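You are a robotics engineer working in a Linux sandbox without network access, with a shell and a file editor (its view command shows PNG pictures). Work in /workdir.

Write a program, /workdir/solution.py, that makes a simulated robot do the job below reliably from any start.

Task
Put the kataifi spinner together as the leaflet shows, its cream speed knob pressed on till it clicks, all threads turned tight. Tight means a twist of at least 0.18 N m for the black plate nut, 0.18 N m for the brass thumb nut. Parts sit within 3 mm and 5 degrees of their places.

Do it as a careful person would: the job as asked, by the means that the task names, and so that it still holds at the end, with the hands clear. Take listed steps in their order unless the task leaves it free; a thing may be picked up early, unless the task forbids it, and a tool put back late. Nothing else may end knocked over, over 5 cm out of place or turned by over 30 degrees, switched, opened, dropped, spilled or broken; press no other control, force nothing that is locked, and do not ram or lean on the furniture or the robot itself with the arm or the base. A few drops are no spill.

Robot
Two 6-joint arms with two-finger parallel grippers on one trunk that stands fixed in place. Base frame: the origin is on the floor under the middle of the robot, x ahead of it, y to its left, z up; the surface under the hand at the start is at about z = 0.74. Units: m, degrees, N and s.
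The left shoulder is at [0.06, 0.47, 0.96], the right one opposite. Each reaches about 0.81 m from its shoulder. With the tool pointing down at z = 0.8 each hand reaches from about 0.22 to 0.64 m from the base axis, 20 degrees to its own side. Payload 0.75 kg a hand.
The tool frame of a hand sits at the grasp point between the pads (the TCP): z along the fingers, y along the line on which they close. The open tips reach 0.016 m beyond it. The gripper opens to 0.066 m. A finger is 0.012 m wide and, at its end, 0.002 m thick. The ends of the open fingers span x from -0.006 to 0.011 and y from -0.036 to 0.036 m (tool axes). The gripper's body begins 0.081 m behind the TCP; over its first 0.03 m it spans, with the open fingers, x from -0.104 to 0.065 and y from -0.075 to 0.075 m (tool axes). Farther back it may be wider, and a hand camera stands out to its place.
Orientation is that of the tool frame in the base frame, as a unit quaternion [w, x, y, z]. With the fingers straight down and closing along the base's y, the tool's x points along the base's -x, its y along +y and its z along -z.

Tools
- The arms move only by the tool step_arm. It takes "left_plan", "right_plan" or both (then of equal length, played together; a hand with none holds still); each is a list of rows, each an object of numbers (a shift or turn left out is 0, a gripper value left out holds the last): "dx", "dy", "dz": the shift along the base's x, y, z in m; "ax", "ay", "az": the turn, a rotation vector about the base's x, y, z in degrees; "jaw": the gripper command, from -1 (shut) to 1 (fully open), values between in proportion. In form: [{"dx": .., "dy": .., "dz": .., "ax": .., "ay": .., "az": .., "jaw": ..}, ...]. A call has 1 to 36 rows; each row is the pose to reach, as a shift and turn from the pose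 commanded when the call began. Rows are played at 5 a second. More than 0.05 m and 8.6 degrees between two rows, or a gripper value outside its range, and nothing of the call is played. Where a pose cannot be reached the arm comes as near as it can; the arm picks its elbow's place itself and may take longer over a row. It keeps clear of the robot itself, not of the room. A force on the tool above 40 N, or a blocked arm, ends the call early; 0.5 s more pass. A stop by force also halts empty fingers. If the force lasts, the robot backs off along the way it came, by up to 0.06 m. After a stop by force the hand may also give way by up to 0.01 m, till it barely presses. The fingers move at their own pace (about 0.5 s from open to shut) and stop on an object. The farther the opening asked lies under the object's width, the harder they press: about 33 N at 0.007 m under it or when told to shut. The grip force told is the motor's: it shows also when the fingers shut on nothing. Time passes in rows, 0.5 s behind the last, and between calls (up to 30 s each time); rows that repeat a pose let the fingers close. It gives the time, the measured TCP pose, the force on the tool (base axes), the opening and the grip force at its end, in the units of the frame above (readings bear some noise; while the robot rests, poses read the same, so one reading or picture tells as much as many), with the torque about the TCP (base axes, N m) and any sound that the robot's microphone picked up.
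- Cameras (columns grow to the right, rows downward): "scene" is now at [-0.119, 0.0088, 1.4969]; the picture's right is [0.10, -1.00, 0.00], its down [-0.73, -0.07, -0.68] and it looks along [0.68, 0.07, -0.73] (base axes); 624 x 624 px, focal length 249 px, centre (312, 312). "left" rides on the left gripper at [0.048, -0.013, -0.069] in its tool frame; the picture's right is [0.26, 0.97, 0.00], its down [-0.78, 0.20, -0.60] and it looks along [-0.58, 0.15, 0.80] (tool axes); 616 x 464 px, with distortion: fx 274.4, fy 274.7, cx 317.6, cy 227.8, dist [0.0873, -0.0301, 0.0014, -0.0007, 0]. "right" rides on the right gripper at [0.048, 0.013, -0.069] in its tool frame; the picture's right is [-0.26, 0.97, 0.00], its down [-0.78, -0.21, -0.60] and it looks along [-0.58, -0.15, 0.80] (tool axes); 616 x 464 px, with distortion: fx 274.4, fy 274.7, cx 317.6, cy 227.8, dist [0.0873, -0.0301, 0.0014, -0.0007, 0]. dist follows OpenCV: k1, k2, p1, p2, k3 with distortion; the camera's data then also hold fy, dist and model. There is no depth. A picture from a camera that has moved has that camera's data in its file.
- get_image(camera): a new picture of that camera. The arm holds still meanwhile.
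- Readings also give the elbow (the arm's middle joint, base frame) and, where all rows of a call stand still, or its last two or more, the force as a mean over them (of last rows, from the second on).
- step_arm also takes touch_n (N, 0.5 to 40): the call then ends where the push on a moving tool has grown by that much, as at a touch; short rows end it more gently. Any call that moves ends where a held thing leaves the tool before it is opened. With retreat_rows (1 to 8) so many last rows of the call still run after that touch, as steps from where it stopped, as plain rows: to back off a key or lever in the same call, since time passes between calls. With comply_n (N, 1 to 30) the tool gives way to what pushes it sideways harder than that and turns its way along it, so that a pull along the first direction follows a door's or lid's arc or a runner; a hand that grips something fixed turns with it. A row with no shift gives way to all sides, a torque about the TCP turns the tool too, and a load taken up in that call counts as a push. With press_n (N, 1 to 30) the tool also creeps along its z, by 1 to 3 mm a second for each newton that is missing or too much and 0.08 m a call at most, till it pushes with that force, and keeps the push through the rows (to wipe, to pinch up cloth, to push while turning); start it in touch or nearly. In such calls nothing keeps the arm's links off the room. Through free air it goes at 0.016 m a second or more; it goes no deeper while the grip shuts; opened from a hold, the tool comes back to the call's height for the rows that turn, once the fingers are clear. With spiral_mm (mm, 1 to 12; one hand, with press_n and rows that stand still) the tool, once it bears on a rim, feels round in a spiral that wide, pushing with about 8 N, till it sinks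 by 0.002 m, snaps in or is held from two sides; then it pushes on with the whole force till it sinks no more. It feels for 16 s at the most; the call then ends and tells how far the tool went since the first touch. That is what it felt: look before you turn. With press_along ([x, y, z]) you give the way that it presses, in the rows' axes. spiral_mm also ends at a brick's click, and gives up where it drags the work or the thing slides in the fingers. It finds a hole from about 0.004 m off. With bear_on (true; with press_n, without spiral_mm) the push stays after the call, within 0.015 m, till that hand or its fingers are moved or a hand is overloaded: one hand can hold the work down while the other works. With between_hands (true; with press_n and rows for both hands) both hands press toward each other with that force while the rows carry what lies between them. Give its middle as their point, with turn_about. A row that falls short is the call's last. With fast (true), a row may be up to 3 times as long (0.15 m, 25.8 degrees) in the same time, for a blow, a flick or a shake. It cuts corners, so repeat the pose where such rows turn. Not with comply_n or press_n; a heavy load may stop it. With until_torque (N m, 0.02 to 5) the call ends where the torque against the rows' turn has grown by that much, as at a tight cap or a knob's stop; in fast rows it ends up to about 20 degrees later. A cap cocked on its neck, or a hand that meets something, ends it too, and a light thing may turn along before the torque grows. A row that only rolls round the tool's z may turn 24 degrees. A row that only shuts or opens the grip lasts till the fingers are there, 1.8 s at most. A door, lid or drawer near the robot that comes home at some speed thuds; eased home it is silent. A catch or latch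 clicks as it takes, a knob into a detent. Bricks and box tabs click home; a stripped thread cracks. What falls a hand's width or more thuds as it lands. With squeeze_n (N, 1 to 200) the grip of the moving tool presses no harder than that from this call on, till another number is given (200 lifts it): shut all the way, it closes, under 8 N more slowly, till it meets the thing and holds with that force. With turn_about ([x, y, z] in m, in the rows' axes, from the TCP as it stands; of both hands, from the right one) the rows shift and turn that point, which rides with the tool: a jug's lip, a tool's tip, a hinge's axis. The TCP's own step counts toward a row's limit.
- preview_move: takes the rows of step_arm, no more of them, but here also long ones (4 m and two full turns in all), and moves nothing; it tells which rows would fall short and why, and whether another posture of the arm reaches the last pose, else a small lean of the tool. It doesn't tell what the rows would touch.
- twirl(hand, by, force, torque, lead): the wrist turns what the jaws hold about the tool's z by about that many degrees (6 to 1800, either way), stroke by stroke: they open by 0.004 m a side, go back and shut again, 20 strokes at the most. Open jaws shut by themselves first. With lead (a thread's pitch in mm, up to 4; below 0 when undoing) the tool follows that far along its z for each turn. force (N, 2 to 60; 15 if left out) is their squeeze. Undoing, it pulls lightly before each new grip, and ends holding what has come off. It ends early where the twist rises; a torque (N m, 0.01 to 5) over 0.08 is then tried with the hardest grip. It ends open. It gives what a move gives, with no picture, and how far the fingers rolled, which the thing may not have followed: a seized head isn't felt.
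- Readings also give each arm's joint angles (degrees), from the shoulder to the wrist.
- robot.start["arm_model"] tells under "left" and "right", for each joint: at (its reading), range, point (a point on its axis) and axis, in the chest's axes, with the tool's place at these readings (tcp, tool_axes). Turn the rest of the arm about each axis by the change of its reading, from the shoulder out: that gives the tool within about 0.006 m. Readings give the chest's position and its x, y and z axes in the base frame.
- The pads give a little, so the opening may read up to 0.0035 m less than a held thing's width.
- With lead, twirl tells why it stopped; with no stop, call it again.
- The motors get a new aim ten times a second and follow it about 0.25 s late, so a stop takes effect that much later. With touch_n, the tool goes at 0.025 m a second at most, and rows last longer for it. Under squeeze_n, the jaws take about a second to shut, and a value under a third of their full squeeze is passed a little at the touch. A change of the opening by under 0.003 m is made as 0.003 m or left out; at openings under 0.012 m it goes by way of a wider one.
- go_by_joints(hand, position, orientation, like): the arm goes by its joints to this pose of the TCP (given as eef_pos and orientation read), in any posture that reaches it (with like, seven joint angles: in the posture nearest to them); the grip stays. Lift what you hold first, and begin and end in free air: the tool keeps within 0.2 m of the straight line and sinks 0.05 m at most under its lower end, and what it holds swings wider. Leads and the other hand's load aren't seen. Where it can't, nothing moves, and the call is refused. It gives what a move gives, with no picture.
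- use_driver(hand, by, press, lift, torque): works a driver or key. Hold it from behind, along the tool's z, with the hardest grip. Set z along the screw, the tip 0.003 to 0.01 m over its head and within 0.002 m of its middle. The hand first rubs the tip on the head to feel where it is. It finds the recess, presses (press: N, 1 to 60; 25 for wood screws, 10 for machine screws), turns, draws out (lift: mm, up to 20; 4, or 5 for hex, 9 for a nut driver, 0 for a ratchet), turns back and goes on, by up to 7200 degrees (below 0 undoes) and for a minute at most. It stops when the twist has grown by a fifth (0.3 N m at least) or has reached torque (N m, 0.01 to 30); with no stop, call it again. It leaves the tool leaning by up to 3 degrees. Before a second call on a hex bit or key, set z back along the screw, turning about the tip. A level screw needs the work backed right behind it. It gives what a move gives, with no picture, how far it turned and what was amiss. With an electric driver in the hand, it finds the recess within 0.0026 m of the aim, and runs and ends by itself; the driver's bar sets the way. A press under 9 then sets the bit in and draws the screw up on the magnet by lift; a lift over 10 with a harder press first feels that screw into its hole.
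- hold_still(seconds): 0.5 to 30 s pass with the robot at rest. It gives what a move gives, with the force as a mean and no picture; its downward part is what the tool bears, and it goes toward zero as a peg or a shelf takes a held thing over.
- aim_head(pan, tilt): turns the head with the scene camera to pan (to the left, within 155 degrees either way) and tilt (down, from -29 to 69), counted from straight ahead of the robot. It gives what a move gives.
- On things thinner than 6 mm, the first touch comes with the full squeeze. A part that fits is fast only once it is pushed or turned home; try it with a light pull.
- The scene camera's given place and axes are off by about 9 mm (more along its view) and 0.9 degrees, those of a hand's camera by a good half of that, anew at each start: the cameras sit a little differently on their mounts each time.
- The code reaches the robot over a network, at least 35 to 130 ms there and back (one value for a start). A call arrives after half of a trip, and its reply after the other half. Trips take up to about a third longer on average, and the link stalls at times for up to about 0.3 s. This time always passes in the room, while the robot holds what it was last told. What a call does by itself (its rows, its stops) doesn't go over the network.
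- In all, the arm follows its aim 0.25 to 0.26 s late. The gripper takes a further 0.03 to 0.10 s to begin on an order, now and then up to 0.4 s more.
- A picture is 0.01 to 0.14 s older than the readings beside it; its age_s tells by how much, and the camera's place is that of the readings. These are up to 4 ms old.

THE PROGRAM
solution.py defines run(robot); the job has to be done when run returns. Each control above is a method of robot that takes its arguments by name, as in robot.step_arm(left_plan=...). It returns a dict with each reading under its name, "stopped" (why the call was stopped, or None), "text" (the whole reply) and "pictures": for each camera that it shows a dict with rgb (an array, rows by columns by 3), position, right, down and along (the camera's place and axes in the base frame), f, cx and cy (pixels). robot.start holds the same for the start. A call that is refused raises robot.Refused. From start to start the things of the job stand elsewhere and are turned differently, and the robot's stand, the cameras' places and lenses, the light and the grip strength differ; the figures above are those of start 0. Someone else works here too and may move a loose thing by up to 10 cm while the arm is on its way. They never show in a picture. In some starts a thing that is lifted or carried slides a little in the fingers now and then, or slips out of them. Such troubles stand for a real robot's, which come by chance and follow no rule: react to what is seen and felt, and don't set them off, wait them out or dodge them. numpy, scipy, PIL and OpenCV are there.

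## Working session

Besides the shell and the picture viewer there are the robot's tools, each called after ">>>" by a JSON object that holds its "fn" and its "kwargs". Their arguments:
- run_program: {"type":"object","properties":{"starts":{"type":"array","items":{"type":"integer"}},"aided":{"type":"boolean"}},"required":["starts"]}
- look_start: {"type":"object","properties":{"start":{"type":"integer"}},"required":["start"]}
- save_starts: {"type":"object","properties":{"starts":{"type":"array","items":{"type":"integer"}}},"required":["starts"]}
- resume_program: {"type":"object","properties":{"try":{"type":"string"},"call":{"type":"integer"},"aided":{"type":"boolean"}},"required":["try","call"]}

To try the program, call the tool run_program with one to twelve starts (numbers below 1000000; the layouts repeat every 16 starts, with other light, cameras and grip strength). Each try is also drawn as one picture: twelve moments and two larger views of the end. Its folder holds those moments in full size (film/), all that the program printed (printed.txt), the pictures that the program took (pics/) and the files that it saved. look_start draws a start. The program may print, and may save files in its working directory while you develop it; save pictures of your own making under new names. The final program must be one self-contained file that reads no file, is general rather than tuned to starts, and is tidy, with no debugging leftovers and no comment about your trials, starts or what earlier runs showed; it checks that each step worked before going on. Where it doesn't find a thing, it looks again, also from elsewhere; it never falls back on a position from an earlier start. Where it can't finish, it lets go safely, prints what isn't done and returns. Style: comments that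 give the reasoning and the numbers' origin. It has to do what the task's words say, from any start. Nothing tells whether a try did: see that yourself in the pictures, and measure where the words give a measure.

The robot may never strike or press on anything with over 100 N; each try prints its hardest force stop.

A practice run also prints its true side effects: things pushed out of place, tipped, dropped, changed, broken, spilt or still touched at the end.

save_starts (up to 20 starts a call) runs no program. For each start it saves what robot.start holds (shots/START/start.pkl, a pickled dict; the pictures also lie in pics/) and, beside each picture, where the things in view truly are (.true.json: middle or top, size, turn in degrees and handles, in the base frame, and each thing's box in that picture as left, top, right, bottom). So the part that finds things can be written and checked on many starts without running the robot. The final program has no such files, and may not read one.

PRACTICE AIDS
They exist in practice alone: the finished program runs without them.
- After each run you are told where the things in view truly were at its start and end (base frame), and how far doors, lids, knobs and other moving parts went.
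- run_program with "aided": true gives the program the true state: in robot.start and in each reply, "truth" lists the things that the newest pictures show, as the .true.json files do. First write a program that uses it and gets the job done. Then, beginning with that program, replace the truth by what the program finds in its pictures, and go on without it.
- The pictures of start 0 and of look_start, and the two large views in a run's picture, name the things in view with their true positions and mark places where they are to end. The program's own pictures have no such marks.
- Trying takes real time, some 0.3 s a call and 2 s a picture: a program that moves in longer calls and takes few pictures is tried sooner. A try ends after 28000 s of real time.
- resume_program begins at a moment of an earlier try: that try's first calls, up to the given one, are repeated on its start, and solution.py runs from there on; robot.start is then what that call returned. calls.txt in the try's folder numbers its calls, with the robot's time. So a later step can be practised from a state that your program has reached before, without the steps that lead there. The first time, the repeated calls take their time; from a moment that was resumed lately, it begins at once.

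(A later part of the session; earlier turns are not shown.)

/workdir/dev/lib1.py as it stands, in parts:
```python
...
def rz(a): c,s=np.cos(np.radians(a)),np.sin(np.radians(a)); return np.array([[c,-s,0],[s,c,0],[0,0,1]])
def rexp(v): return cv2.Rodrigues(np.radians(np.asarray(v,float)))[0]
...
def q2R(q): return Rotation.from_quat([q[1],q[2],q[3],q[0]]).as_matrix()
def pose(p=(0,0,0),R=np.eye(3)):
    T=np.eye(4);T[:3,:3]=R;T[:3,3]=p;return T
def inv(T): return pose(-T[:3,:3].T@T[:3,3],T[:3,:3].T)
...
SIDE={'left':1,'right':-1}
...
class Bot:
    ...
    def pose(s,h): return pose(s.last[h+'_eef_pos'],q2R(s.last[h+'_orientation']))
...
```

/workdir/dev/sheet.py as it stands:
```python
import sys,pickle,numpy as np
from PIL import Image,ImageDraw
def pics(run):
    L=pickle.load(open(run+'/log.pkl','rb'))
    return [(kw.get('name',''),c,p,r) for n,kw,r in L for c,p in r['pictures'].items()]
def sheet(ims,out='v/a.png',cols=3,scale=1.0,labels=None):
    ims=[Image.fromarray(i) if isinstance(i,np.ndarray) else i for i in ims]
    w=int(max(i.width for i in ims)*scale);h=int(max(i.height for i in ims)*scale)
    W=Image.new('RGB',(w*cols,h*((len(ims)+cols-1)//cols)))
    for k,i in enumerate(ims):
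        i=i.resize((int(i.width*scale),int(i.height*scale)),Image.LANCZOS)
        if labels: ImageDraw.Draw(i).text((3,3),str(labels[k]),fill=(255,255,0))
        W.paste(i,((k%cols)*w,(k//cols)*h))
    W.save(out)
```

>>> {"fn": "run_program", "kwargs": {"starts": [0,5,10], "aided": true}}

```text
start 0: the program ran to its end; ended at 169 s after 159 calls; force stops 0; side effects: none; picture: runs/005_start0/film.png
truly, at the start (base frame, m): spinner base middle [0.529, 0.078, 0.815], turned -91.0 degrees; black drive hub middle [0.455, 0.285, 0.747], turned -165.0 degrees; copper hot plate middle [0.605, 0.478, 0.751], turned -58.0 degrees; spacer sleeve middle [0.371, 0.412, 0.771], turned 9.0 degrees; spacer sleeve middle [0.315, 0.268, 0.771], turned -144.0 degrees; brass nozzle middle [0.378, 0.272, 0.745], turned -7.0 degrees; brass nozzle middle [0.292, 0.445, 0.746], turned -168.0 degrees; brass nozzle middle [0.38, 0.174, 0.746], turned -171.0 degrees; brass nozzle middle [0.403, 0.348, 0.746], turned -87.0 degrees; brass nozzle middle [0.381, 0.112, 0.746], turned 23.0 degrees; brass nozzle middle [0.287, 0.08, 0.746], turned -125.0 degrees; nozzle bar middle [0.476, -0.137, 0.745], turned -4.0 degrees; white batter hopper middle [0.496, -0.22, 0.768], turned 2.0 degrees; hopper lid middle [0.49, -0.295, 0.754], turned 0.0 degrees; black plate nut middle [0.388, 0.524, 0.749], turned -156.0 degrees; brass thumb nut middle [0.412, -0.373, 0.752], turned -113.0 degrees
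truly, at the end (base frame, m): spinner base middle [0.529, 0.078, 0.815], turned -91.0 degrees; black drive hub middle [0.455, 0.285, 0.747], turned -165.0 degrees; copper hot plate middle [0.605, 0.478, 0.751], turned -58.0 degrees; spacer sleeve middle [0.371, 0.412, 0.771], turned 9.0 degrees; spacer sleeve middle [0.315, 0.268, 0.771], turned -144.0 degrees; brass nozzle middle [0.378, 0.272, 0.745], turned -7.0 degrees; brass nozzle middle [0.292, 0.445, 0.746], turned -168.0 degrees; brass nozzle middle [0.403, 0.348, 0.746], turned -87.0 degrees; brass nozzle middle [0.287, 0.08, 0.746], turned -125.0 degrees; nozzle bar middle [0.476, -0.137, 0.745], turned -4.0 degrees; white batter hopper middle [0.496, -0.22, 0.768], turned 2.0 degrees; hopper lid middle [0.49, -0.295, 0.754], turned 0.0 degrees; black plate nut middle [0.388, 0.524, 0.749], turned -156.0 degrees; brass thumb nut middle [0.412, -0.373, 0.752], turned -113.0 degrees; brass thumb nut middle [0.561, -0.358, 0.752], turned 165.0 degrees; cream speed knob middle [0.323, -0.066, 0.75], turned -16.0 degrees

start 5: the program ran to its end; ended at 169 s after 160 calls; force stops 0; side effects: none; picture: runs/005_start5/film.png
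truly, at the start (base frame, m): spinner base middle [0.48, -0.021, 0.815], turned 86.0 degrees; black drive hub middle [0.296, 0.182, 0.747], turned -111.0 degrees; copper hot plate middle [0.553, 0.318, 0.751], turned 56.0 degrees; spacer sleeve middle [0.304, 0.363, 0.771], turned -85.0 degrees; spacer sleeve middle [0.374, 0.309, 0.771], turned -141.0 degrees; brass nozzle middle [0.335, -0.126, 0.745], turned -165.0 degrees; brass nozzle middle [0.318, -0.175, 0.746], turned 86.0 degrees; brass nozzle middle [0.259, 0.113, 0.746], turned 131.0 degrees; brass nozzle middle [0.364, -0.009, 0.745], turned 175.0 degrees; brass nozzle middle [0.334, 0.025, 0.745], turned 133.0 degrees; brass nozzle middle [0.249, -0.002, 0.746], turned 176.0 degrees; nozzle bar middle [0.445, -0.275, 0.745], turned 0.0 degrees; white batter hopper middle [0.464, -0.34, 0.768], turned 2.0 degrees; hopper lid middle [0.48, -0.479, 0.754], turned 171.0 degrees; black plate nut middle [0.262, 0.293, 0.749], turned -60.0 degrees; brass thumb nut middle [0.315, -0.437, 0.752], turned -124.0 degrees
truly, at the end (base frame, m): spinner base middle [0.48, -0.021, 0.815], turned 86.0 degrees; black drive hub middle [0.296, 0.182, 0.747], turned -111.0 degrees; copper hot plate middle [0.553, 0.318, 0.751], turned 56.0 degrees; spacer sleeve middle [0.304, 0.363, 0.771], turned -85.0 degrees; spacer sleeve middle [0.374, 0.309, 0.771], turned -141.0 degrees; brass nozzle middle [0.335, -0.126, 0.745], turned -165.0 degrees; brass nozzle middle [0.318, -0.175, 0.746], turned 86.0 degrees; brass nozzle middle [0.259, 0.113, 0.746], turned 131.0 degrees; brass nozzle middle [0.364, -0.009, 0.745], turned 175.0 degrees; brass nozzle middle [0.334, 0.025, 0.745], turned 133.0 degrees; brass nozzle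 middle [0.249, -0.002, 0.746], turned 176.0 degrees; nozzle bar middle [0.445, -0.275, 0.745], turned 0.0 degrees; white batter hopper middle [0.464, -0.34, 0.768], turned 2.0 degrees; hopper lid middle [0.48, -0.479, 0.754], turned 171.0 degrees; black plate nut middle [0.262, 0.293, 0.749], turned -60.0 degrees; brass thumb nut middle [0.315, -0.437, 0.752], turned -124.0 degrees

start 10: the program ran to its end; ended at 164 s after 160 calls; force stops 0; side effects: none; picture: runs/005_start10/film.png
truly, at the start (base frame, m): spinner base middle [0.517, 0.005, 0.815], turned -88.0 degrees; black drive hub middle [0.329, 0.188, 0.747], turned -94.0 degrees; copper hot plate middle [0.571, 0.349, 0.751], turned -173.0 degrees; spacer sleeve middle [0.317, 0.433, 0.771], turned -178.0 degrees; spacer sleeve middle [0.38, 0.251, 0.771], turned -109.0 degrees; brass nozzle middle [0.383, 0.192, 0.746], turned 180.0 degrees; brass nozzle middle [0.364, 0.379, 0.746], turned -21.0 degrees; brass nozzle middle [0.34, -0.159, 0.746], turned 52.0 degrees; brass nozzle middle [0.291, 0.123, 0.745], turned 121.0 degrees; brass nozzle middle [0.373, -0.022, 0.745], turned -14.0 degrees; brass nozzle middle [0.288, -0.084, 0.746], turned -171.0 degrees; nozzle bar middle [0.495, -0.225, 0.745], turned 0.0 degrees; white batter hopper middle [0.594, -0.303, 0.768], turned 2.0 degrees; hopper lid middle [0.526, -0.45, 0.754], turned -50.0 degrees; black plate nut middle [0.327, 0.282, 0.749], turned -71.0 degrees; brass thumb nut middle [0.386, -0.323, 0.752], turned -55.0 degrees
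truly, at the end (base frame, m): spinner base middle [0.517, 0.005, 0.815], turned -88.0 degrees; black drive hub middle [0.329, 0.188, 0.747], turned -94.0 degrees; copper hot plate middle [0.571, 0.349, 0.751], turned -173.0 degrees; spacer sleeve middle [0.317, 0.433, 0.771], turned -178.0 degrees; spacer sleeve middle [0.38, 0.251, 0.771], turned -109.0 degrees; brass nozzle middle [0.383, 0.192, 0.746], turned 180.0 degrees; brass nozzle middle [0.364, 0.379, 0.746], turned -21.0 degrees; brass nozzle middle [0.34, -0.159, 0.746], turned 52.0 degrees; brass nozzle middle [0.291, 0.123, 0.745], turned 121.0 degrees; brass nozzle middle [0.288, -0.084, 0.746], turned -171.0 degrees; nozzle bar middle [0.495, -0.225, 0.745], turned 0.0 degrees; white batter hopper middle [0.594, -0.303, 0.768], turned 2.0 degrees; hopper lid middle [0.526, -0.45, 0.754], turned -50.0 degrees; black plate nut middle [0.327, 0.282, 0.749], turned -71.0 degrees; brass thumb nut middle [0.386, -0.323, 0.752], turned -55.0 degrees; brass thumb nut middle [0.401, -0.501, 0.752], turned -107.0 degrees
```

```bash
cd /workdir; cat > dev/boxcal.py <<'EOF'
import sys,pickle; sys.path.insert(0,'dev')
from lib1 import *
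from scipy.optimize import least_squares
def ring(r,z,x=0,y=0,n=32): t=np.linspace(0,2*np.pi,n,endpoint=False); return np.c_[x+r*np.cos(t),y+r*np.sin(t),np.full(n,z)]
def box(a,b,z0,z1): return np.array([[i*a/2,j*b/2,z] for i in(-1,1) for j in(-1,1) for z in(z0,z1)])
SH={'spinner base':np.r_[box(.32,.21,0,.045),ring(.004,.151,.14),ring(.004,.151,-.14)],
'black drive hub':np.r_[ring(.022,0),ring(.022,.014)],
'copper hot plate':np.r_[ring(.105,0),ring(.105,.004),ring(.015,.022)],
'spacer sleeve':np.r_[ring(.011,0),ring(.011,.062)],
'nozzle bar':box(.31,.04,0,.01),
'white batter hopper':np.r_[box(.31,.052,0,.01),box(.2,.052,0,.056)],
'black plate nut':np.r_[ring(.015,0),ring(.015,.018)],
'brass thumb nut':np.r_[ring(.0135,0),ring(.0135,.024)],
'cream speed knob':np.r_[ring(.016,0),ring(.016,.02)]}
def campose(p): return pose(p['position'],np.c_[p['right'],p['down'],p['along']])
def proj(p,C,X):
    u=(X-C[:3,3])@C[:3,:3]; x=u[:,0]/u[:,2]; y=u[:,1]/u[:,2]; r=x*x+y*y
    k1,k2,p1,p2,_=p.get('dist',[0]*5); f=1+k1*r+k2*r*r
    return np.c_[p['f']*(x*f+2*p1*x*y+p2*(r+2*x*x))+p['cx'],p.get('fy',p['f'])*(y*f+p1*(r+2*y*y)+2*p2*x*y)+p['cy']]
def fitbox(p,truth):
    C0=campose(p); items=[]
    for t in truth:
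        if t['name'] in SH and 'box' in t:
            X=SH[t['name']]@rz(t['yaw']).T+[t['centre'][0],t['centre'][1],.74]
            u=(X-C0[:3,3])@C0[:3,:3]
            if u[:,2].min()<.02 or (np.hypot(u[:,0],u[:,1])/u[:,2]).max()>1.45: continue
            b=np.array(t['box'],float); ok=np.array([b[0]>1,b[1]>1,b[2]<613,b[3]<461])
            if ok.all(): items.append((t['name'],X,b,ok))
    if len(items)<3: return None
    def C(x): return pose(C0[:3,3]+x[:3]*1e-3,rexp(x[3:])@C0[:3,:3])
    def res(x):
        o=[]
        for n,X,b,ok in items:
            u=proj(p,C(x),X); o.append((np.r_[u.min(0),u.max(0)]-b)[ok])
        return np.concatenate(o)
    s=least_squares(res,np.zeros(6),loss='soft_l1')
    return C(s.x),s.x,len(items),np.sqrt(np.mean(s.fun**2)),items,s.fun
if __name__=='__main__':
  for st in (0,5,10):
    L=pickle.load(open(f'runs/005_start{st}/log.pkl','rb'))
    print('start',st)
    for n,kw,r,cmd in L:
        if 'left_eef_pos' in r: last=r
        if n=='get_image' and kw['camera']!='scene':
            h=kw['camera'];p=r['pictures'][h]; o=fitbox(p,r['truth'])
            if o and (st==0 or np.random.rand()<.3): print(h,np.round(last[h+'_joint angles']).astype(int),o[1].round(1),o[2],round(o[3],1))
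EOF
python3 dev/boxcal.py
```

```text
start 0
start 5
start 10
```

```bash
cd /workdir; python3 -c "
import pickle,json
L=pickle.load(open('runs/005_start0/log.pkl','rb'))
for n,kw,r,c in L[:9]:
    print(n, r.get('truth')[:2] if r.get('truth') else None)
"; ls runs/005_start0/pics | head -12
```

```text
start [{'name': 'spinner base', 'centre': [0.529, 0.078, 0.815], 'size': [0.32, 0.21, 0.151], 'yaw': -91.0, 'tilt': 0, 'foot_top_z': [0.74, 0.891]}, {'name': 'black drive hub', 'centre': [0.455, 0.285, 0.747], 'size': [0.044, 0.044, 0.014], 'yaw': -165.0, 'tilt': 0, 'foot_top_z': [0.74, 0.754]}]
step_arm [{'name': 'spinner base', 'centre': [0.529, 0.078, 0.815], 'size': [0.32, 0.21, 0.151], 'yaw': -91.0, 'tilt': 0, 'foot_top_z': [0.74, 0.891]}, {'name': 'black drive hub', 'centre': [0.455, 0.285, 0.747], 'size': [0.044, 0.044, 0.014], 'yaw': -165.0, 'tilt': 0, 'foot_top_z': [0.74, 0.754]}]
step_arm [{'name': 'spinner base', 'centre': [0.529, 0.078, 0.815], 'size': [0.32, 0.21, 0.151], 'yaw': -91.0, 'tilt': 0, 'foot_top_z': [0.74, 0.891]}, {'name': 'black drive hub', 'centre': [0.455, 0.285, 0.747], 'size': [0.044, 0.044, 0.014], 'yaw': -165.0, 'tilt': 0, 'foot_top_z': [0.74, 0.754]}]
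step_arm [{'name': 'spinner base', 'centre': [0.529, 0.078, 0.815], 'size': [0.32, 0.21, 0.151], 'yaw': -91.0, 'tilt': 0, 'foot_top_z': [0.74, 0.891]}, {'name': 'black drive hub', 'centre': [0.455, 0.285, 0.747], 'size': [0.044, 0.044, 0.014], 'yaw': -165.0, 'tilt': 0, 'foot_top_z': [0.74, 0.754]}]
hold_still [{'name': 'spinner base', 'centre': [0.529, 0.078, 0.815], 'size': [0.32, 0.21, 0.151], 'yaw': -91.0, 'tilt': 0, 'foot_top_z': [0.74, 0.891]}, {'name': 'black drive hub', 'centre': [0.455, 0.285, 0.747], 'size': [0.044, 0.044, 0.014], 'yaw': -165.0, 'tilt': 0, 'foot_top_z': [0.74, 0.754]}]
get_image [{'name': 'spinner base', 'centre': [0.529, 0.078, 0.815], 'size': [0.32, 0.21, 0.151], 'yaw': -91.0, 'tilt': 0, 'foot_top_z': [0.74, 0.891]}, {'name': 'black drive hub', 'centre': [0.455, 0.285, 0.747], 'size': [0.044, 0.044, 0.014], 'yaw': -165.0, 'tilt': 0, 'foot_top_z': [0.74, 0.754]}]
step_arm [{'name': 'spinner base', 'centre': [0.529, 0.078, 0.815], 'size': [0.32, 0.21, 0.151], 'yaw': -91.0, 'tilt': 0, 'foot_top_z': [0.74, 0.891]}, {'name': 'black drive hub', 'centre': [0.455, 0.285, 0.747], 'size': [0.044, 0.044, 0.014], 'yaw': -165.0, 'tilt': 0, 'foot_top_z': [0.74, 0.754]}]
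hold_still [{'name': 'spinner base', 'centre': [0.529, 0.078, 0.815], 'size': [0.32, 0.21, 0.151], 'yaw': -91.0, 'tilt': 0, 'foot_top_z': [0.74, 0.891]}, {'name': 'black drive hub', 'centre': [0.455, 0.285, 0.747], 'size': [0.044, 0.044, 0.014], 'yaw': -165.0, 'tilt': 0, 'foot_top_z': [0.74, 0.754]}]
get_image [{'name': 'spinner base', 'centre': [0.529, 0.078, 0.815], 'size': [0.32, 0.21, 0.151], 'yaw': -91.0, 'tilt': 0, 'foot_top_z': [0.74, 0.891]}, {'name': 'black drive hub', 'centre': [0.455, 0.285, 0.747], 'size': [0.044, 0.044, 0.014], 'yaw': -165.0, 'tilt': 0, 'foot_top_z': [0.74, 0.754]}]
000_left.json
000_left.png
000_right.json
000_right.png
000_scene.json
000_scene.png
006_left.json
006_left.png
009_left.json
009_left.png
013_left.json
013_left.png
```

```bash
cd /workdir; cat > dev/ov.py <<'EOF'
import sys,pickle; sys.path.insert(0,'dev')
from boxcal import *
from sheet import sheet
def boxedges(a,b,z0,z1):
    P=box(a,b,z0,z1); return [np.linspace(P[i],P[j],12) for i in range(8) for j in range(i) if bin(i^j).count('1')==1]
ED={'spinner base':boxedges(.32,.21,0,.045)+[np.linspace([x,0,.045],[x,0,h],5) for x,h in((.14,.151),(-.14,.151),(0,.095))],
'nozzle bar':boxedges(.31,.04,0,.01),'white batter hopper':boxedges(.31,.052,0,.01)+boxedges(.2,.052,.01,.056),
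'copper hot plate':[ring(.105,.004),ring(.015,.022)],'black drive hub':[ring(.022,.014)]}
def draw(p,C,truth):
    im=p['rgb'].copy()
    for t in truth:
        for e in ED.get(t['name'],[]):
            X=e@rz(t['yaw']).T+[t['centre'][0],t['centre'][1],.74]
            u=(X-C[:3,3])@C[:3,:3]; ok=(u[:,2]>.02)&(np.hypot(u[:,0],u[:,1])<1.6*u[:,2])
            if ok.sum()>1: cv2.polylines(im,[(proj(p,C,X[ok])*16).astype(np.int32)],False,(255,0,255),1,cv2.LINE_AA,4)
    return im
if __name__=='__main__':
    L=pickle.load(open(f'runs/005_start0/log.pkl','rb'))
    P=[(r['pictures'][kw['camera']],r['truth']) for n,kw,r,c in L if n=='get_image']
    sheet([draw(p,campose(p),t) for p,t in [P[i] for i in (0,4,8,12,16,20,27,33,40)]])
EOF
python3 dev/ov.py
```

```text
(no output)
```

View /workdir/v/a.png

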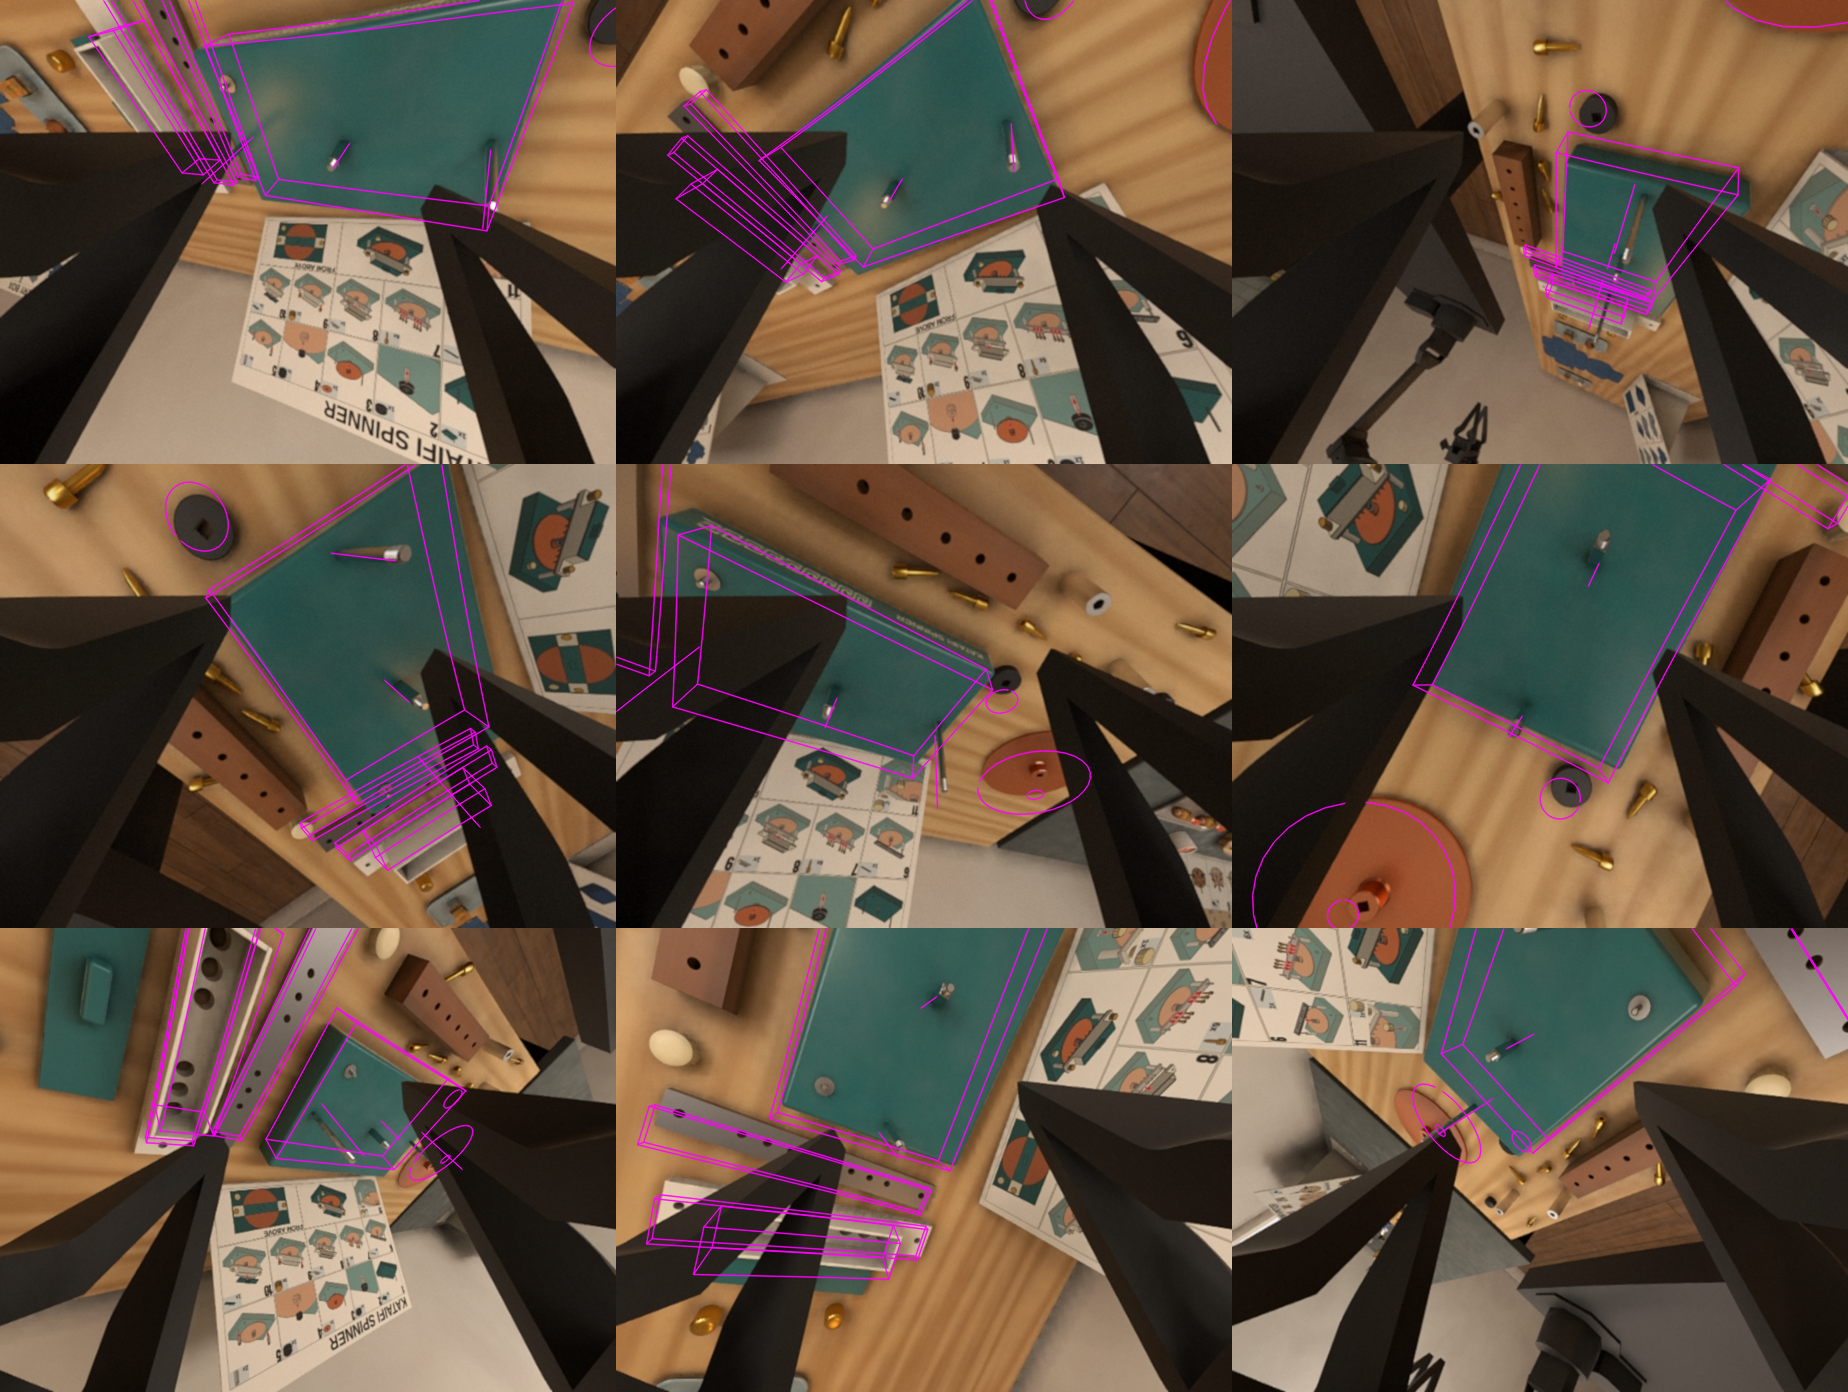

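```bash
cd /workdir; cat > dev/t.py <<'EOF'
import sys,pickle; sys.path.insert(0,'dev')
from boxcal import *
from sheet import sheet
ims=[]
for st in (0,5,10):
  L=pickle.load(open(f'runs/005_start{st}/log.pkl','rb'))
  Ms={'left':[],'right':[]}
  for i,(n,kw,r,c) in enumerate(L):
    if 'left_eef_pos' in r: last=r
    if n=='get_image' and kw['camera']!='scene':
        h=kw['camera']; p=r['pictures'][h]
        Ms[h].append(inv(pose(last[h+'_eef_pos'],q2R(last[h+'_orientation'])))@campose(p))
        if L[i-1][0]=='step_arm':
            print(st,h,last[h+'_opening'],end='; ')
            if st==0: ims.append((255*(p['rgb']/255)**.55).astype(np.uint8))
  for h in Ms: print(); print(np.mean(Ms[h],0)[:3].round(5).tolist(), np.std(Ms[h],0).max())
sheet([ims[i] for i in (0,2,3,4)],cols=2,scale=1.6)
EOF
python3 dev/t.py
```

```text
0 left 0.066; 0 left 0.043; 0 left 0.02; 0 left 0.0; 0 right 0.066; 0 right 0.043; 0 right 0.02; 0 right 0.0; 
[[0.25738, -0.77547, -0.57656, 0.04791], [0.9663, 0.20621, 0.15402, -0.01272], [-0.00054, -0.59676, 0.80242, -0.06922]] 0.0009890475800910649

[[-0.25441, -0.77588, -0.5773, 0.04766], [0.96711, -0.20421, -0.15175, 0.01246], [-0.00016, -0.5969, 0.80231, -0.06894]] 0.0008558732939712333
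5 left 0.0661; 5 left 0.0431; 5 left 0.0199; 5 left 0.0; 5 right 0.0661; 5 right 0.0431; 5 right 0.0199; 5 right 0.0; 
[[0.25607, -0.77581, -0.57667, 0.04777], [0.96667, 0.20544, 0.15288, -0.01252], [-0.00013, -0.59658, 0.80256, -0.06886]] 0.0013803856116898431

[[-0.25567, -0.77562, -0.57709, 0.0481], [0.96676, -0.20526, -0.1524, 0.01271], [-0.00024, -0.59688, 0.80233, -0.06927]] 0.0011678843085508523
10 left 0.0661; 10 left 0.0431; 10 left 0.0199; 10 left 0.0; 10 right 0.0661; 10 right 0.0431; 10 right 0.0199; 10 right 0.0; 
[[0.25498, -0.77588, -0.57708, 0.04783], [0.96695, 0.20477, 0.15194, -0.0128], [0.00027, -0.59674, 0.80243, -0.06915]] 0.0011048120327994285

[[-0.25729, -0.77543, -0.57661, 0.04741], [0.96635, -0.20669, -0.15321, 0.01254], [-0.00036, -0.59664, 0.80254, -0.06882]] 0.000918625089146993
```

View /workdir/v/a.png

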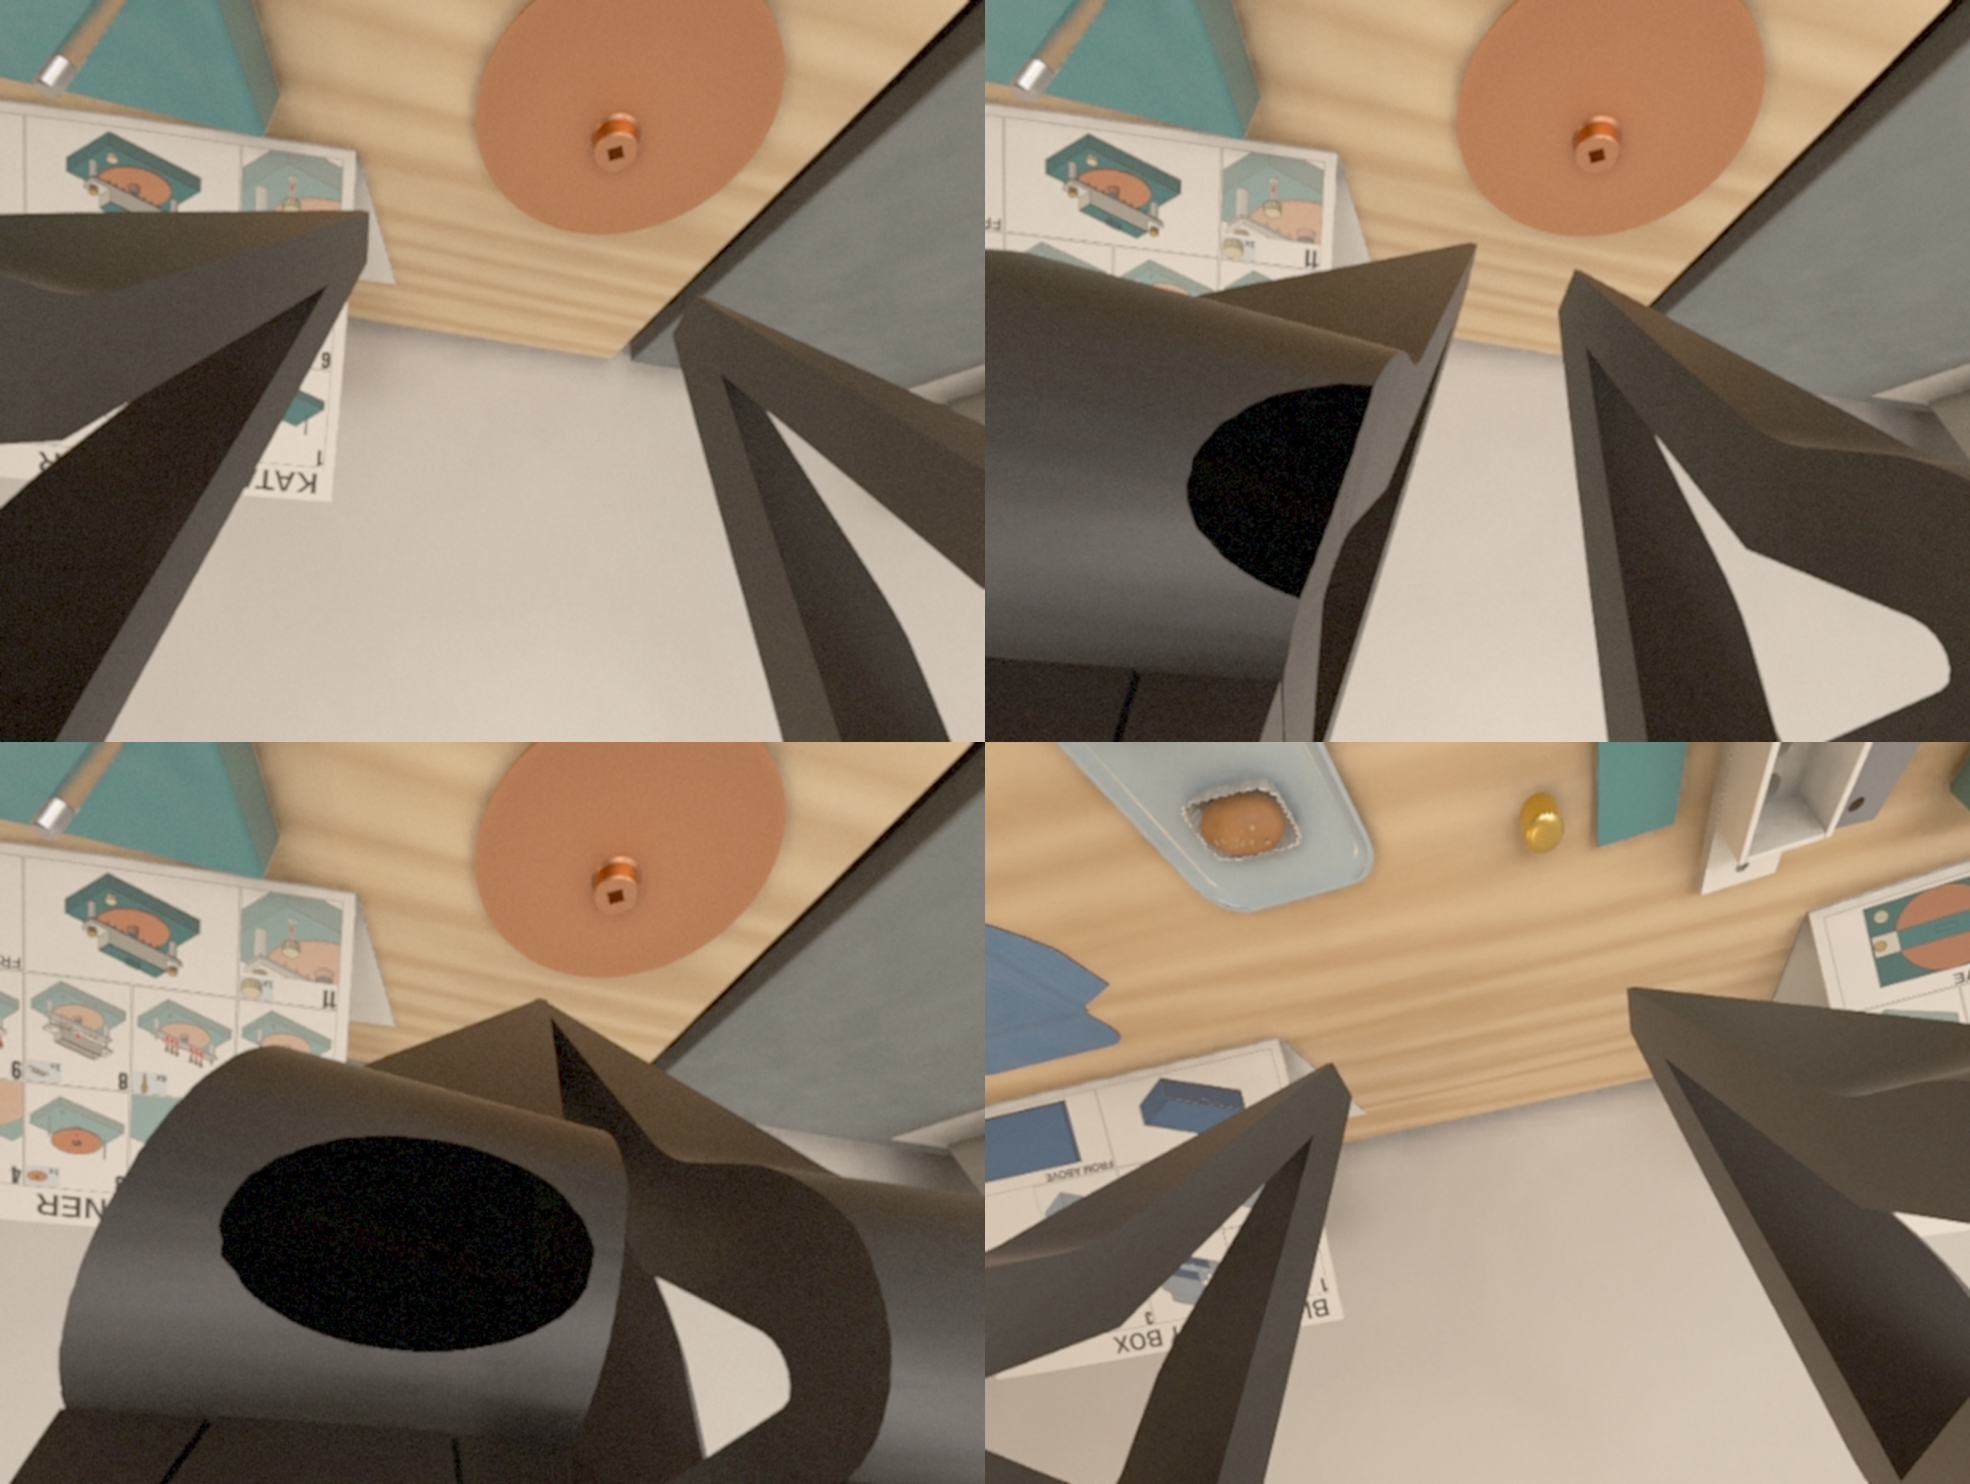

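```bash
cd /workdir; cat > dev/t.py <<'EOF'
import sys,pickle; sys.path.insert(0,'dev')
from boxcal import *
from sheet import sheet
ims=[]
for h in SIDE:
  W=np.full((464,616,3),255,np.uint8)
  for st in range(16):
    p=pickle.load(open(f'shots/{st}/start.pkl','rb'))['pictures'][h]
    m=(cv2.GaussianBlur(p['rgb'],(0,0),1).max(2)<70).astype(np.uint8)
    c,_=cv2.findContours(m,cv2.RETR_LIST,cv2.CHAIN_APPROX_NONE)
    cv2.drawContours(W,[k for k in c if len(k)>300],-1,tuple(int(x) for x in np.random.randint(0,220,3)),1)
  ims.append(W)
sheet(ims,cols=2,scale=1.5)
EOF
python3 dev/t.py
```

```text
(no output)
```

View /workdir/v/a.png

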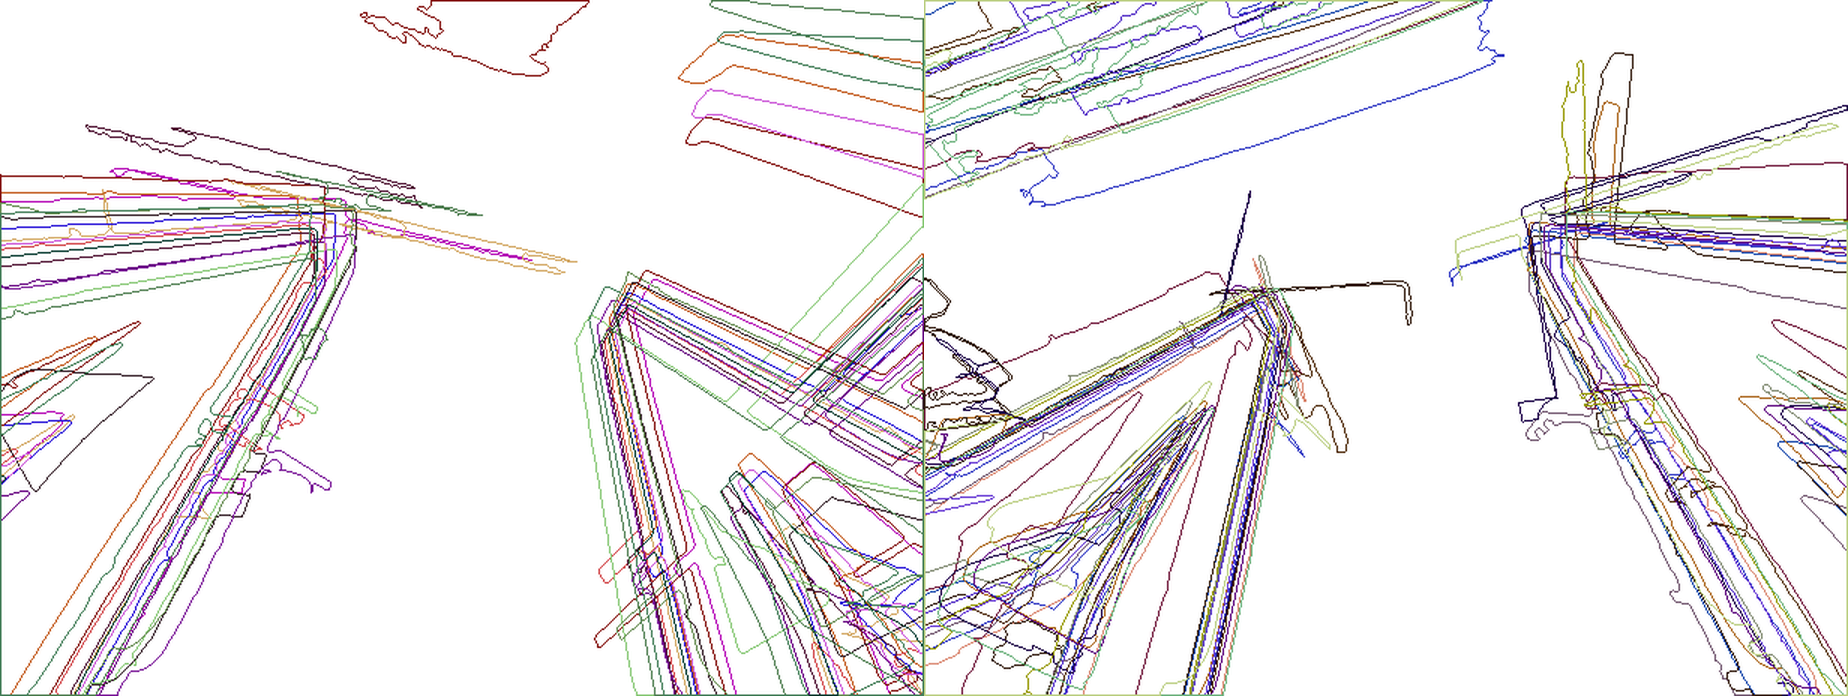

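```bash
cd /workdir; cat > dev/eng0.py <<'EOF'
import sys,pickle; sys.path.insert(0,'dev')
from lib1 import *
from sheet import sheet
X,Y,Z=np.eye(3)
def unit(v): return v/np.linalg.norm(v,axis=-1,keepdims=True)
def apply(T,P): return P@T[:3,:3].T+T[:3,3]
def twist(x): return pose(x[:3],cv2.Rodrigues(np.asarray(x[3:],float))[0])
class Shape:
    def __init__(s): s.m=[]; s.solids=[]
    def add(s,P,T,A,B,r=0,tag=''):
        P=np.atleast_2d(P); o=np.ones((len(P),1))
        s.m.append((np.c_[P,o*T,o*A,o*B,o*r],[tag]*len(P))); s.M=np.concatenate([m[0] for m in s.m]); s.tags=np.concatenate([m[1] for m in s.m])
    def line(s,p,q,A,B,r=0,tag='',n=12):
        p,q=np.array(p,float),np.array(q,float); f=(np.arange(n)[:,None]+.5)/n
        s.add(p+f*(q-p),unit(q-p),A,B,r,tag)
    def box(s,lo,hi,r=0,tag='',n=(24,12,3),foot=True,solid=True):
        lo,hi=np.array(lo,float),np.array(hi,float); E=np.eye(3)
        for k in range(3):
            i,j=(k+1)%3,(k+2)%3
            for a in(-1,1):
                for b in(-1,1):
                    A,B=a*E[i],b*E[j]; low=A[2]+B[2]<0
                    if low and not foot: continue
                    c=(lo+hi)/2+(A+B)*((hi-lo)/2-r); d=E[k]*((hi-lo)[k]/2-r-.001)
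                    s.line(c-d,c+d,A,B,r,'foot' if low else tag,n[k])
        if solid: s.solids.append((np.r_[E,-E],np.r_[hi,-lo]))
    def rim(s,rad,z,at=(0,0),up=1,r=0,tag='',n=24,out=1):
        t=(np.arange(n)+.5)*2*np.pi/n; u=np.c_[np.cos(t),np.sin(t),0*t]
        s.add(u*(rad-r)+[*at,z-up*r],np.cross(Z,u),up*Z,u if out>0 else up*Z-.01*u,r,tag)
    def side(s,rad,z0,z1,at=(0,0),tag='',n=6):
        for A,B in((X,Y),(Y,-X),(-X,-Y),(-Y,X)): s.line([*at,z0],[*at,z1],A,B,rad,tag,n)
    def drum(s,rad,z0,z1,at=(0,0)):
        t=np.arange(16)*np.pi/8; u=np.c_[np.cos(t),np.sin(t),0*t]
        s.solids.append((np.r_[u,[Z,-Z]],np.r_[u@[*at,0]+rad*.98,z1,-z0]))
    def square(s,a,z,tag='hole'):
        for u in(X,Y,-X,-Y):
            v=np.cross(Z,u); s.line(z*Z+u*a/2-v*a*.35,z*Z+u*a/2+v*a*.35,Z,Z-.01*u,0,tag,5)
    def outline(s,eye):
        P,T,A,B,r=s.M[:,:3],s.M[:,3:6],s.M[:,6:9],s.M[:,9:12],s.M[:,12]
        v=eye-P; a=(A*v).sum(1); b=(B*v).sum(1)
        vp=v-T*(v*T).sum(1,keepdims=True); d=np.linalg.norm(vp,axis=1)+1e-9
        n=np.cross(T,vp)/d[:,None]; sg=np.sign((n*(A+B)).sum(1)+1e-12)
        flat=(A*B).sum(1)>.9
        sg[flat]=np.sign((n*(B-A)).sum(1))[flat]
        n*=sg[:,None]; k=np.minimum(r/d,.99)[:,None]
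        Q=P+r[:,None]*(n*np.sqrt(1-k*k)+vp/d[:,None]*k)
        sil=a*b<0
        return Q,T,n,sil|((r==0)&(a>0)&(b>0)),sil
def hidden(eye,P,solids,shrink=.0008):
    h=np.zeros(len(P),bool)
    for N,d in solids:
        e=N@eye-d+shrink; q=P@N.T-d+shrink
        with np.errstate(all='ignore'): t=e/(e-q)
        t0=np.where((e>0)&(q<e),t,0).max(1); t1=np.where((q>0)&(q>e),t,1).min(1)
        h|=(t0<t1)&~((e>0)&(q>0)).any(1)
    return h
def moved(solids,T): return [(N@T[:3,:3].T,d+N@T[:3,:3].T@T[:3,3]) for N,d in solids]
class View:
    def __init__(s,p):
        s.p=p; s.rgb=p['rgb']; s.img=cv2.GaussianBlur(p['rgb'].astype(np.float32),(0,0),.6)
        s.K=np.array([[p['f'],0,p['cx']],[0,p.get('fy',p['f']),p['cy']],[0,0,1]]); s.dist=np.array(p.get('dist',[0]*5),float)
        s.read=pose(p['position'],np.c_[p['right'],p['down'],p['along']]); u,_,v=np.linalg.svd(s.read[:3,:3]); s.read[:3,:3]=u@v
        s.block=np.zeros(s.rgb.shape[:2],np.uint8)
    def px(s,U):
        z=np.maximum(U[:,2],1e-4); x=U[:,0]/z; y=U[:,1]/z; r=np.minimum(x*x+y*y,2.6)
        k1,k2,p1,p2,_=s.dist; f=1+k1*r+k2*r*r
        return np.c_[s.K[0,0]*(x*f+2*p1*x*y+p2*(r+2*x*x))+s.K[0,2],s.K[1,1]*(y*f+p1*(r+2*y*y)+2*p2*x*y)+s.K[1,2]]
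    def norm(s,px): return cv2.undistortPointsIter(np.array(px,float).reshape(-1,1,2),s.K,s.dist,None,None,(3,20,1e-9)).reshape(-1,2)
    def sample(s,img,q,inter=cv2.INTER_LINEAR): q=q.astype(np.float32); return cv2.remap(img,q[...,0],q[...,1],inter,borderMode=cv2.BORDER_REPLICATE)
    def search(s,U,T,O,reach,judge=None):
        """U,T,O: points, tangents, outward in camera axes. returns ok, normal, found, strength"""
        p=s.px(U); t=unit(s.px(U+1e-4*T)-p+1e-12); n=np.c_[-t[:,1],t[:,0]]
        n*=np.sign(((s.px(U+1e-4*O)-p)*n).sum(1)+1e-15)[:,None]
        k=np.arange(-reach-3,reach+3.1,.5); q=p[:,None]+k[None,:,None]*n[:,None]
        prof=sum(s.sample(s.img,q+a*t[:,None]) for a in(-1,0,1))/3
        H,W=s.block.shape
        bad=(s.sample(s.block,q,cv2.INTER_NEAREST)>0)|(q[...,0]<2)|(q[...,1]<2)|(q[...,0]>W-3)|(q[...,1]>H-3)
        g=np.linalg.norm(prof[:,7:-5]-prof[:,5:-7],axis=2); ins,out=prof[:,1:-11],prof[:,11:-1]
        w=g*(1-.5*(k[6:-6]/reach)**2)*~(bad[:,1:-11]|bad[:,11:-1])
        if judge: w=w*judge(ins,out)
        w[:,1:-1]*=(g[:,1:-1]>=g[:,2:])&(g[:,1:-1]>g[:,:-2]); w[:,0]=w[:,-1]=0
        j=np.clip(w.argmax(1),1,w.shape[1]-2); i=np.arange(len(p))
        a,b,c=g[i,j-1],g[i,j],g[i,j+1]; off=k[6:-6][j]+.25*(a-c)/np.minimum(a-2*b+c,-1e-6)
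        ok=(w[i,j]>2.5)&~bad[:,len(k)//2]
        f=p+np.clip(off,-reach,reach)[:,None]*n; x=s.norm(f); tt=unit(s.norm(f+t)-x); nn=np.c_[-tt[:,1],tt[:,0]]; nn*=np.sign((nn*n).sum(1))[:,None]
        return ok,nn,x,w[i,j],f
def chroma(c):
    l=np.log(c+6.); return l[...,0]-l[...,1],l[...,2]-l[...,1],l.mean(-1)
def sig(x): return 1/(1+np.exp(-np.clip(x,-30,30)))
def teal(c): u,v,l=chroma(c); return sig((-.15-u)/.04)
def measure(view,CT,shape,solids,reach,only=None):
    """CT: object in camera. solids in camera axes"""
    eye=inv(CT)[:3,3]; Q,T,n,vis,sil=shape.outline(eye)
    U=apply(CT,Q); vis&=(U[:,2]>.015)&(np.hypot(U[:,0],U[:,1])<1.5*U[:,2])
    if only is not None: vis&=np.isin(shape.tags,only)
    i=np.flatnonzero(vis); i=i[~hidden(np.zeros(3),U[i],solids)]
    if not len(i): return i,np.zeros((0,2)),np.zeros((0,2)),np.zeros(0),np.zeros((0,2))
    tags=shape.tags[i][:,None]
    def judge(a,b):
        w=np.ones(a.shape[:2])
        w=np.where(tags=='teal',teal(a)*(1-teal(b)),w)
        w=np.where(tags=='hole',b.sum(-1)<a.sum(-1),w)
        w=np.where(tags=='dark',b.sum(-1)>1.2*a.sum(-1),w)
        w=np.where(tags=='copper',sig((chroma(a)[0]-chroma(b)[0]-.1)/.04),w)
        w=np.where(tags=='pale',sig((chroma(a)[1]-chroma(b)[1]-.05)/.03),w)
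        return w
    R=CT[:3,:3]; ok,nn,x,w,f=view.search(U[i],T[i]@R.T,n[i]@R.T,reach,judge)
    return i[ok],nn[ok],x[ok],w[ok],f[ok]
def resid(U,nn,x,f=274.4):
    r=f*((U[:,:2]/U[:,2:]-x)*nn).sum(1)
    Jp=f*np.c_[nn/U[:,2:],-(nn*U[:,:2]).sum(1)/U[:,2]**2]
    return r,Jp
def drawshape(im,view,CT,shape,solids,col=(255,0,255),k=1):
    Q,T,n,vis,sil=shape.outline(inv(CT)[:3,3]); U=apply(CT,Q); vis&=(U[:,2]>.015)&(np.hypot(U[:,0],U[:,1])<1.5*U[:,2])
    U=U[vis]; U=U[~hidden(np.zeros(3),U,solids)]
    for p in view.px(U): cv2.circle(im,tuple((((p+.5)*k-.5)*16).astype(int)),int(12*max(1,k*.5)),col,-1,cv2.LINE_AA,4)
EOF
cat > dev/fing.py <<'EOF'
from eng0 import *
from scipy.optimize import least_squares
MOUNT={h:pose([.0478,-.0126*s,-.069],np.array([[.256*s,-.7757,-.5769],[.9667,.2054*s,.1528*s],[0,-.5967,.8024]])) for h,s in SIDE.items()}
for h in MOUNT: u,_,v=np.linalg.svd(MOUNT[h][:3,:3]); MOUNT[h][:3,:3]=u@v
if __name__=='__main__':
  L=pickle.load(open(f'runs/005_start0/log.pkl','rb'))
  p=[r['pictures']['left'] for n,kw,r,c in L if n=='get_image' and kw['camera']=='left'][-4]
  v=View(p); M=MOUNT['left']
  for y,pts in((-.033,[(230,132),(230,162),(66,464),(100,212),(203,179),(40,464)]),(.033,[(432.5,183),(421,209),(490,464),(615,300),(451,234),(525,464)])):
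    d=np.c_[v.norm(pts),np.ones(len(pts))]@M[:3,:3].T
    print((M[:3,3]+d*((y-M[1,3])/d[:,1])[:,None]).round(4))
EOF
python3 dev/fing.py
```

```text
[[ 0.0117 -0.033   0.024 ]
 [-0.0004 -0.033   0.027 ]
 [-0.0088 -0.033  -0.0562]
 [ 0.0228 -0.033  -0.0403]
 [ 0.008  -0.033  -0.003 ]
 [-0.0014 -0.033  -0.058 ]]
[[ 0.0173  0.033   0.01  ]
 [ 0.0086  0.033   0.008 ]
 [-0.006   0.033  -0.0527]
 [ 0.0285  0.033  -0.044 ]
 [ 0.0131  0.033  -0.0109]
 [ 0.0016  0.033  -0.0545]]
```

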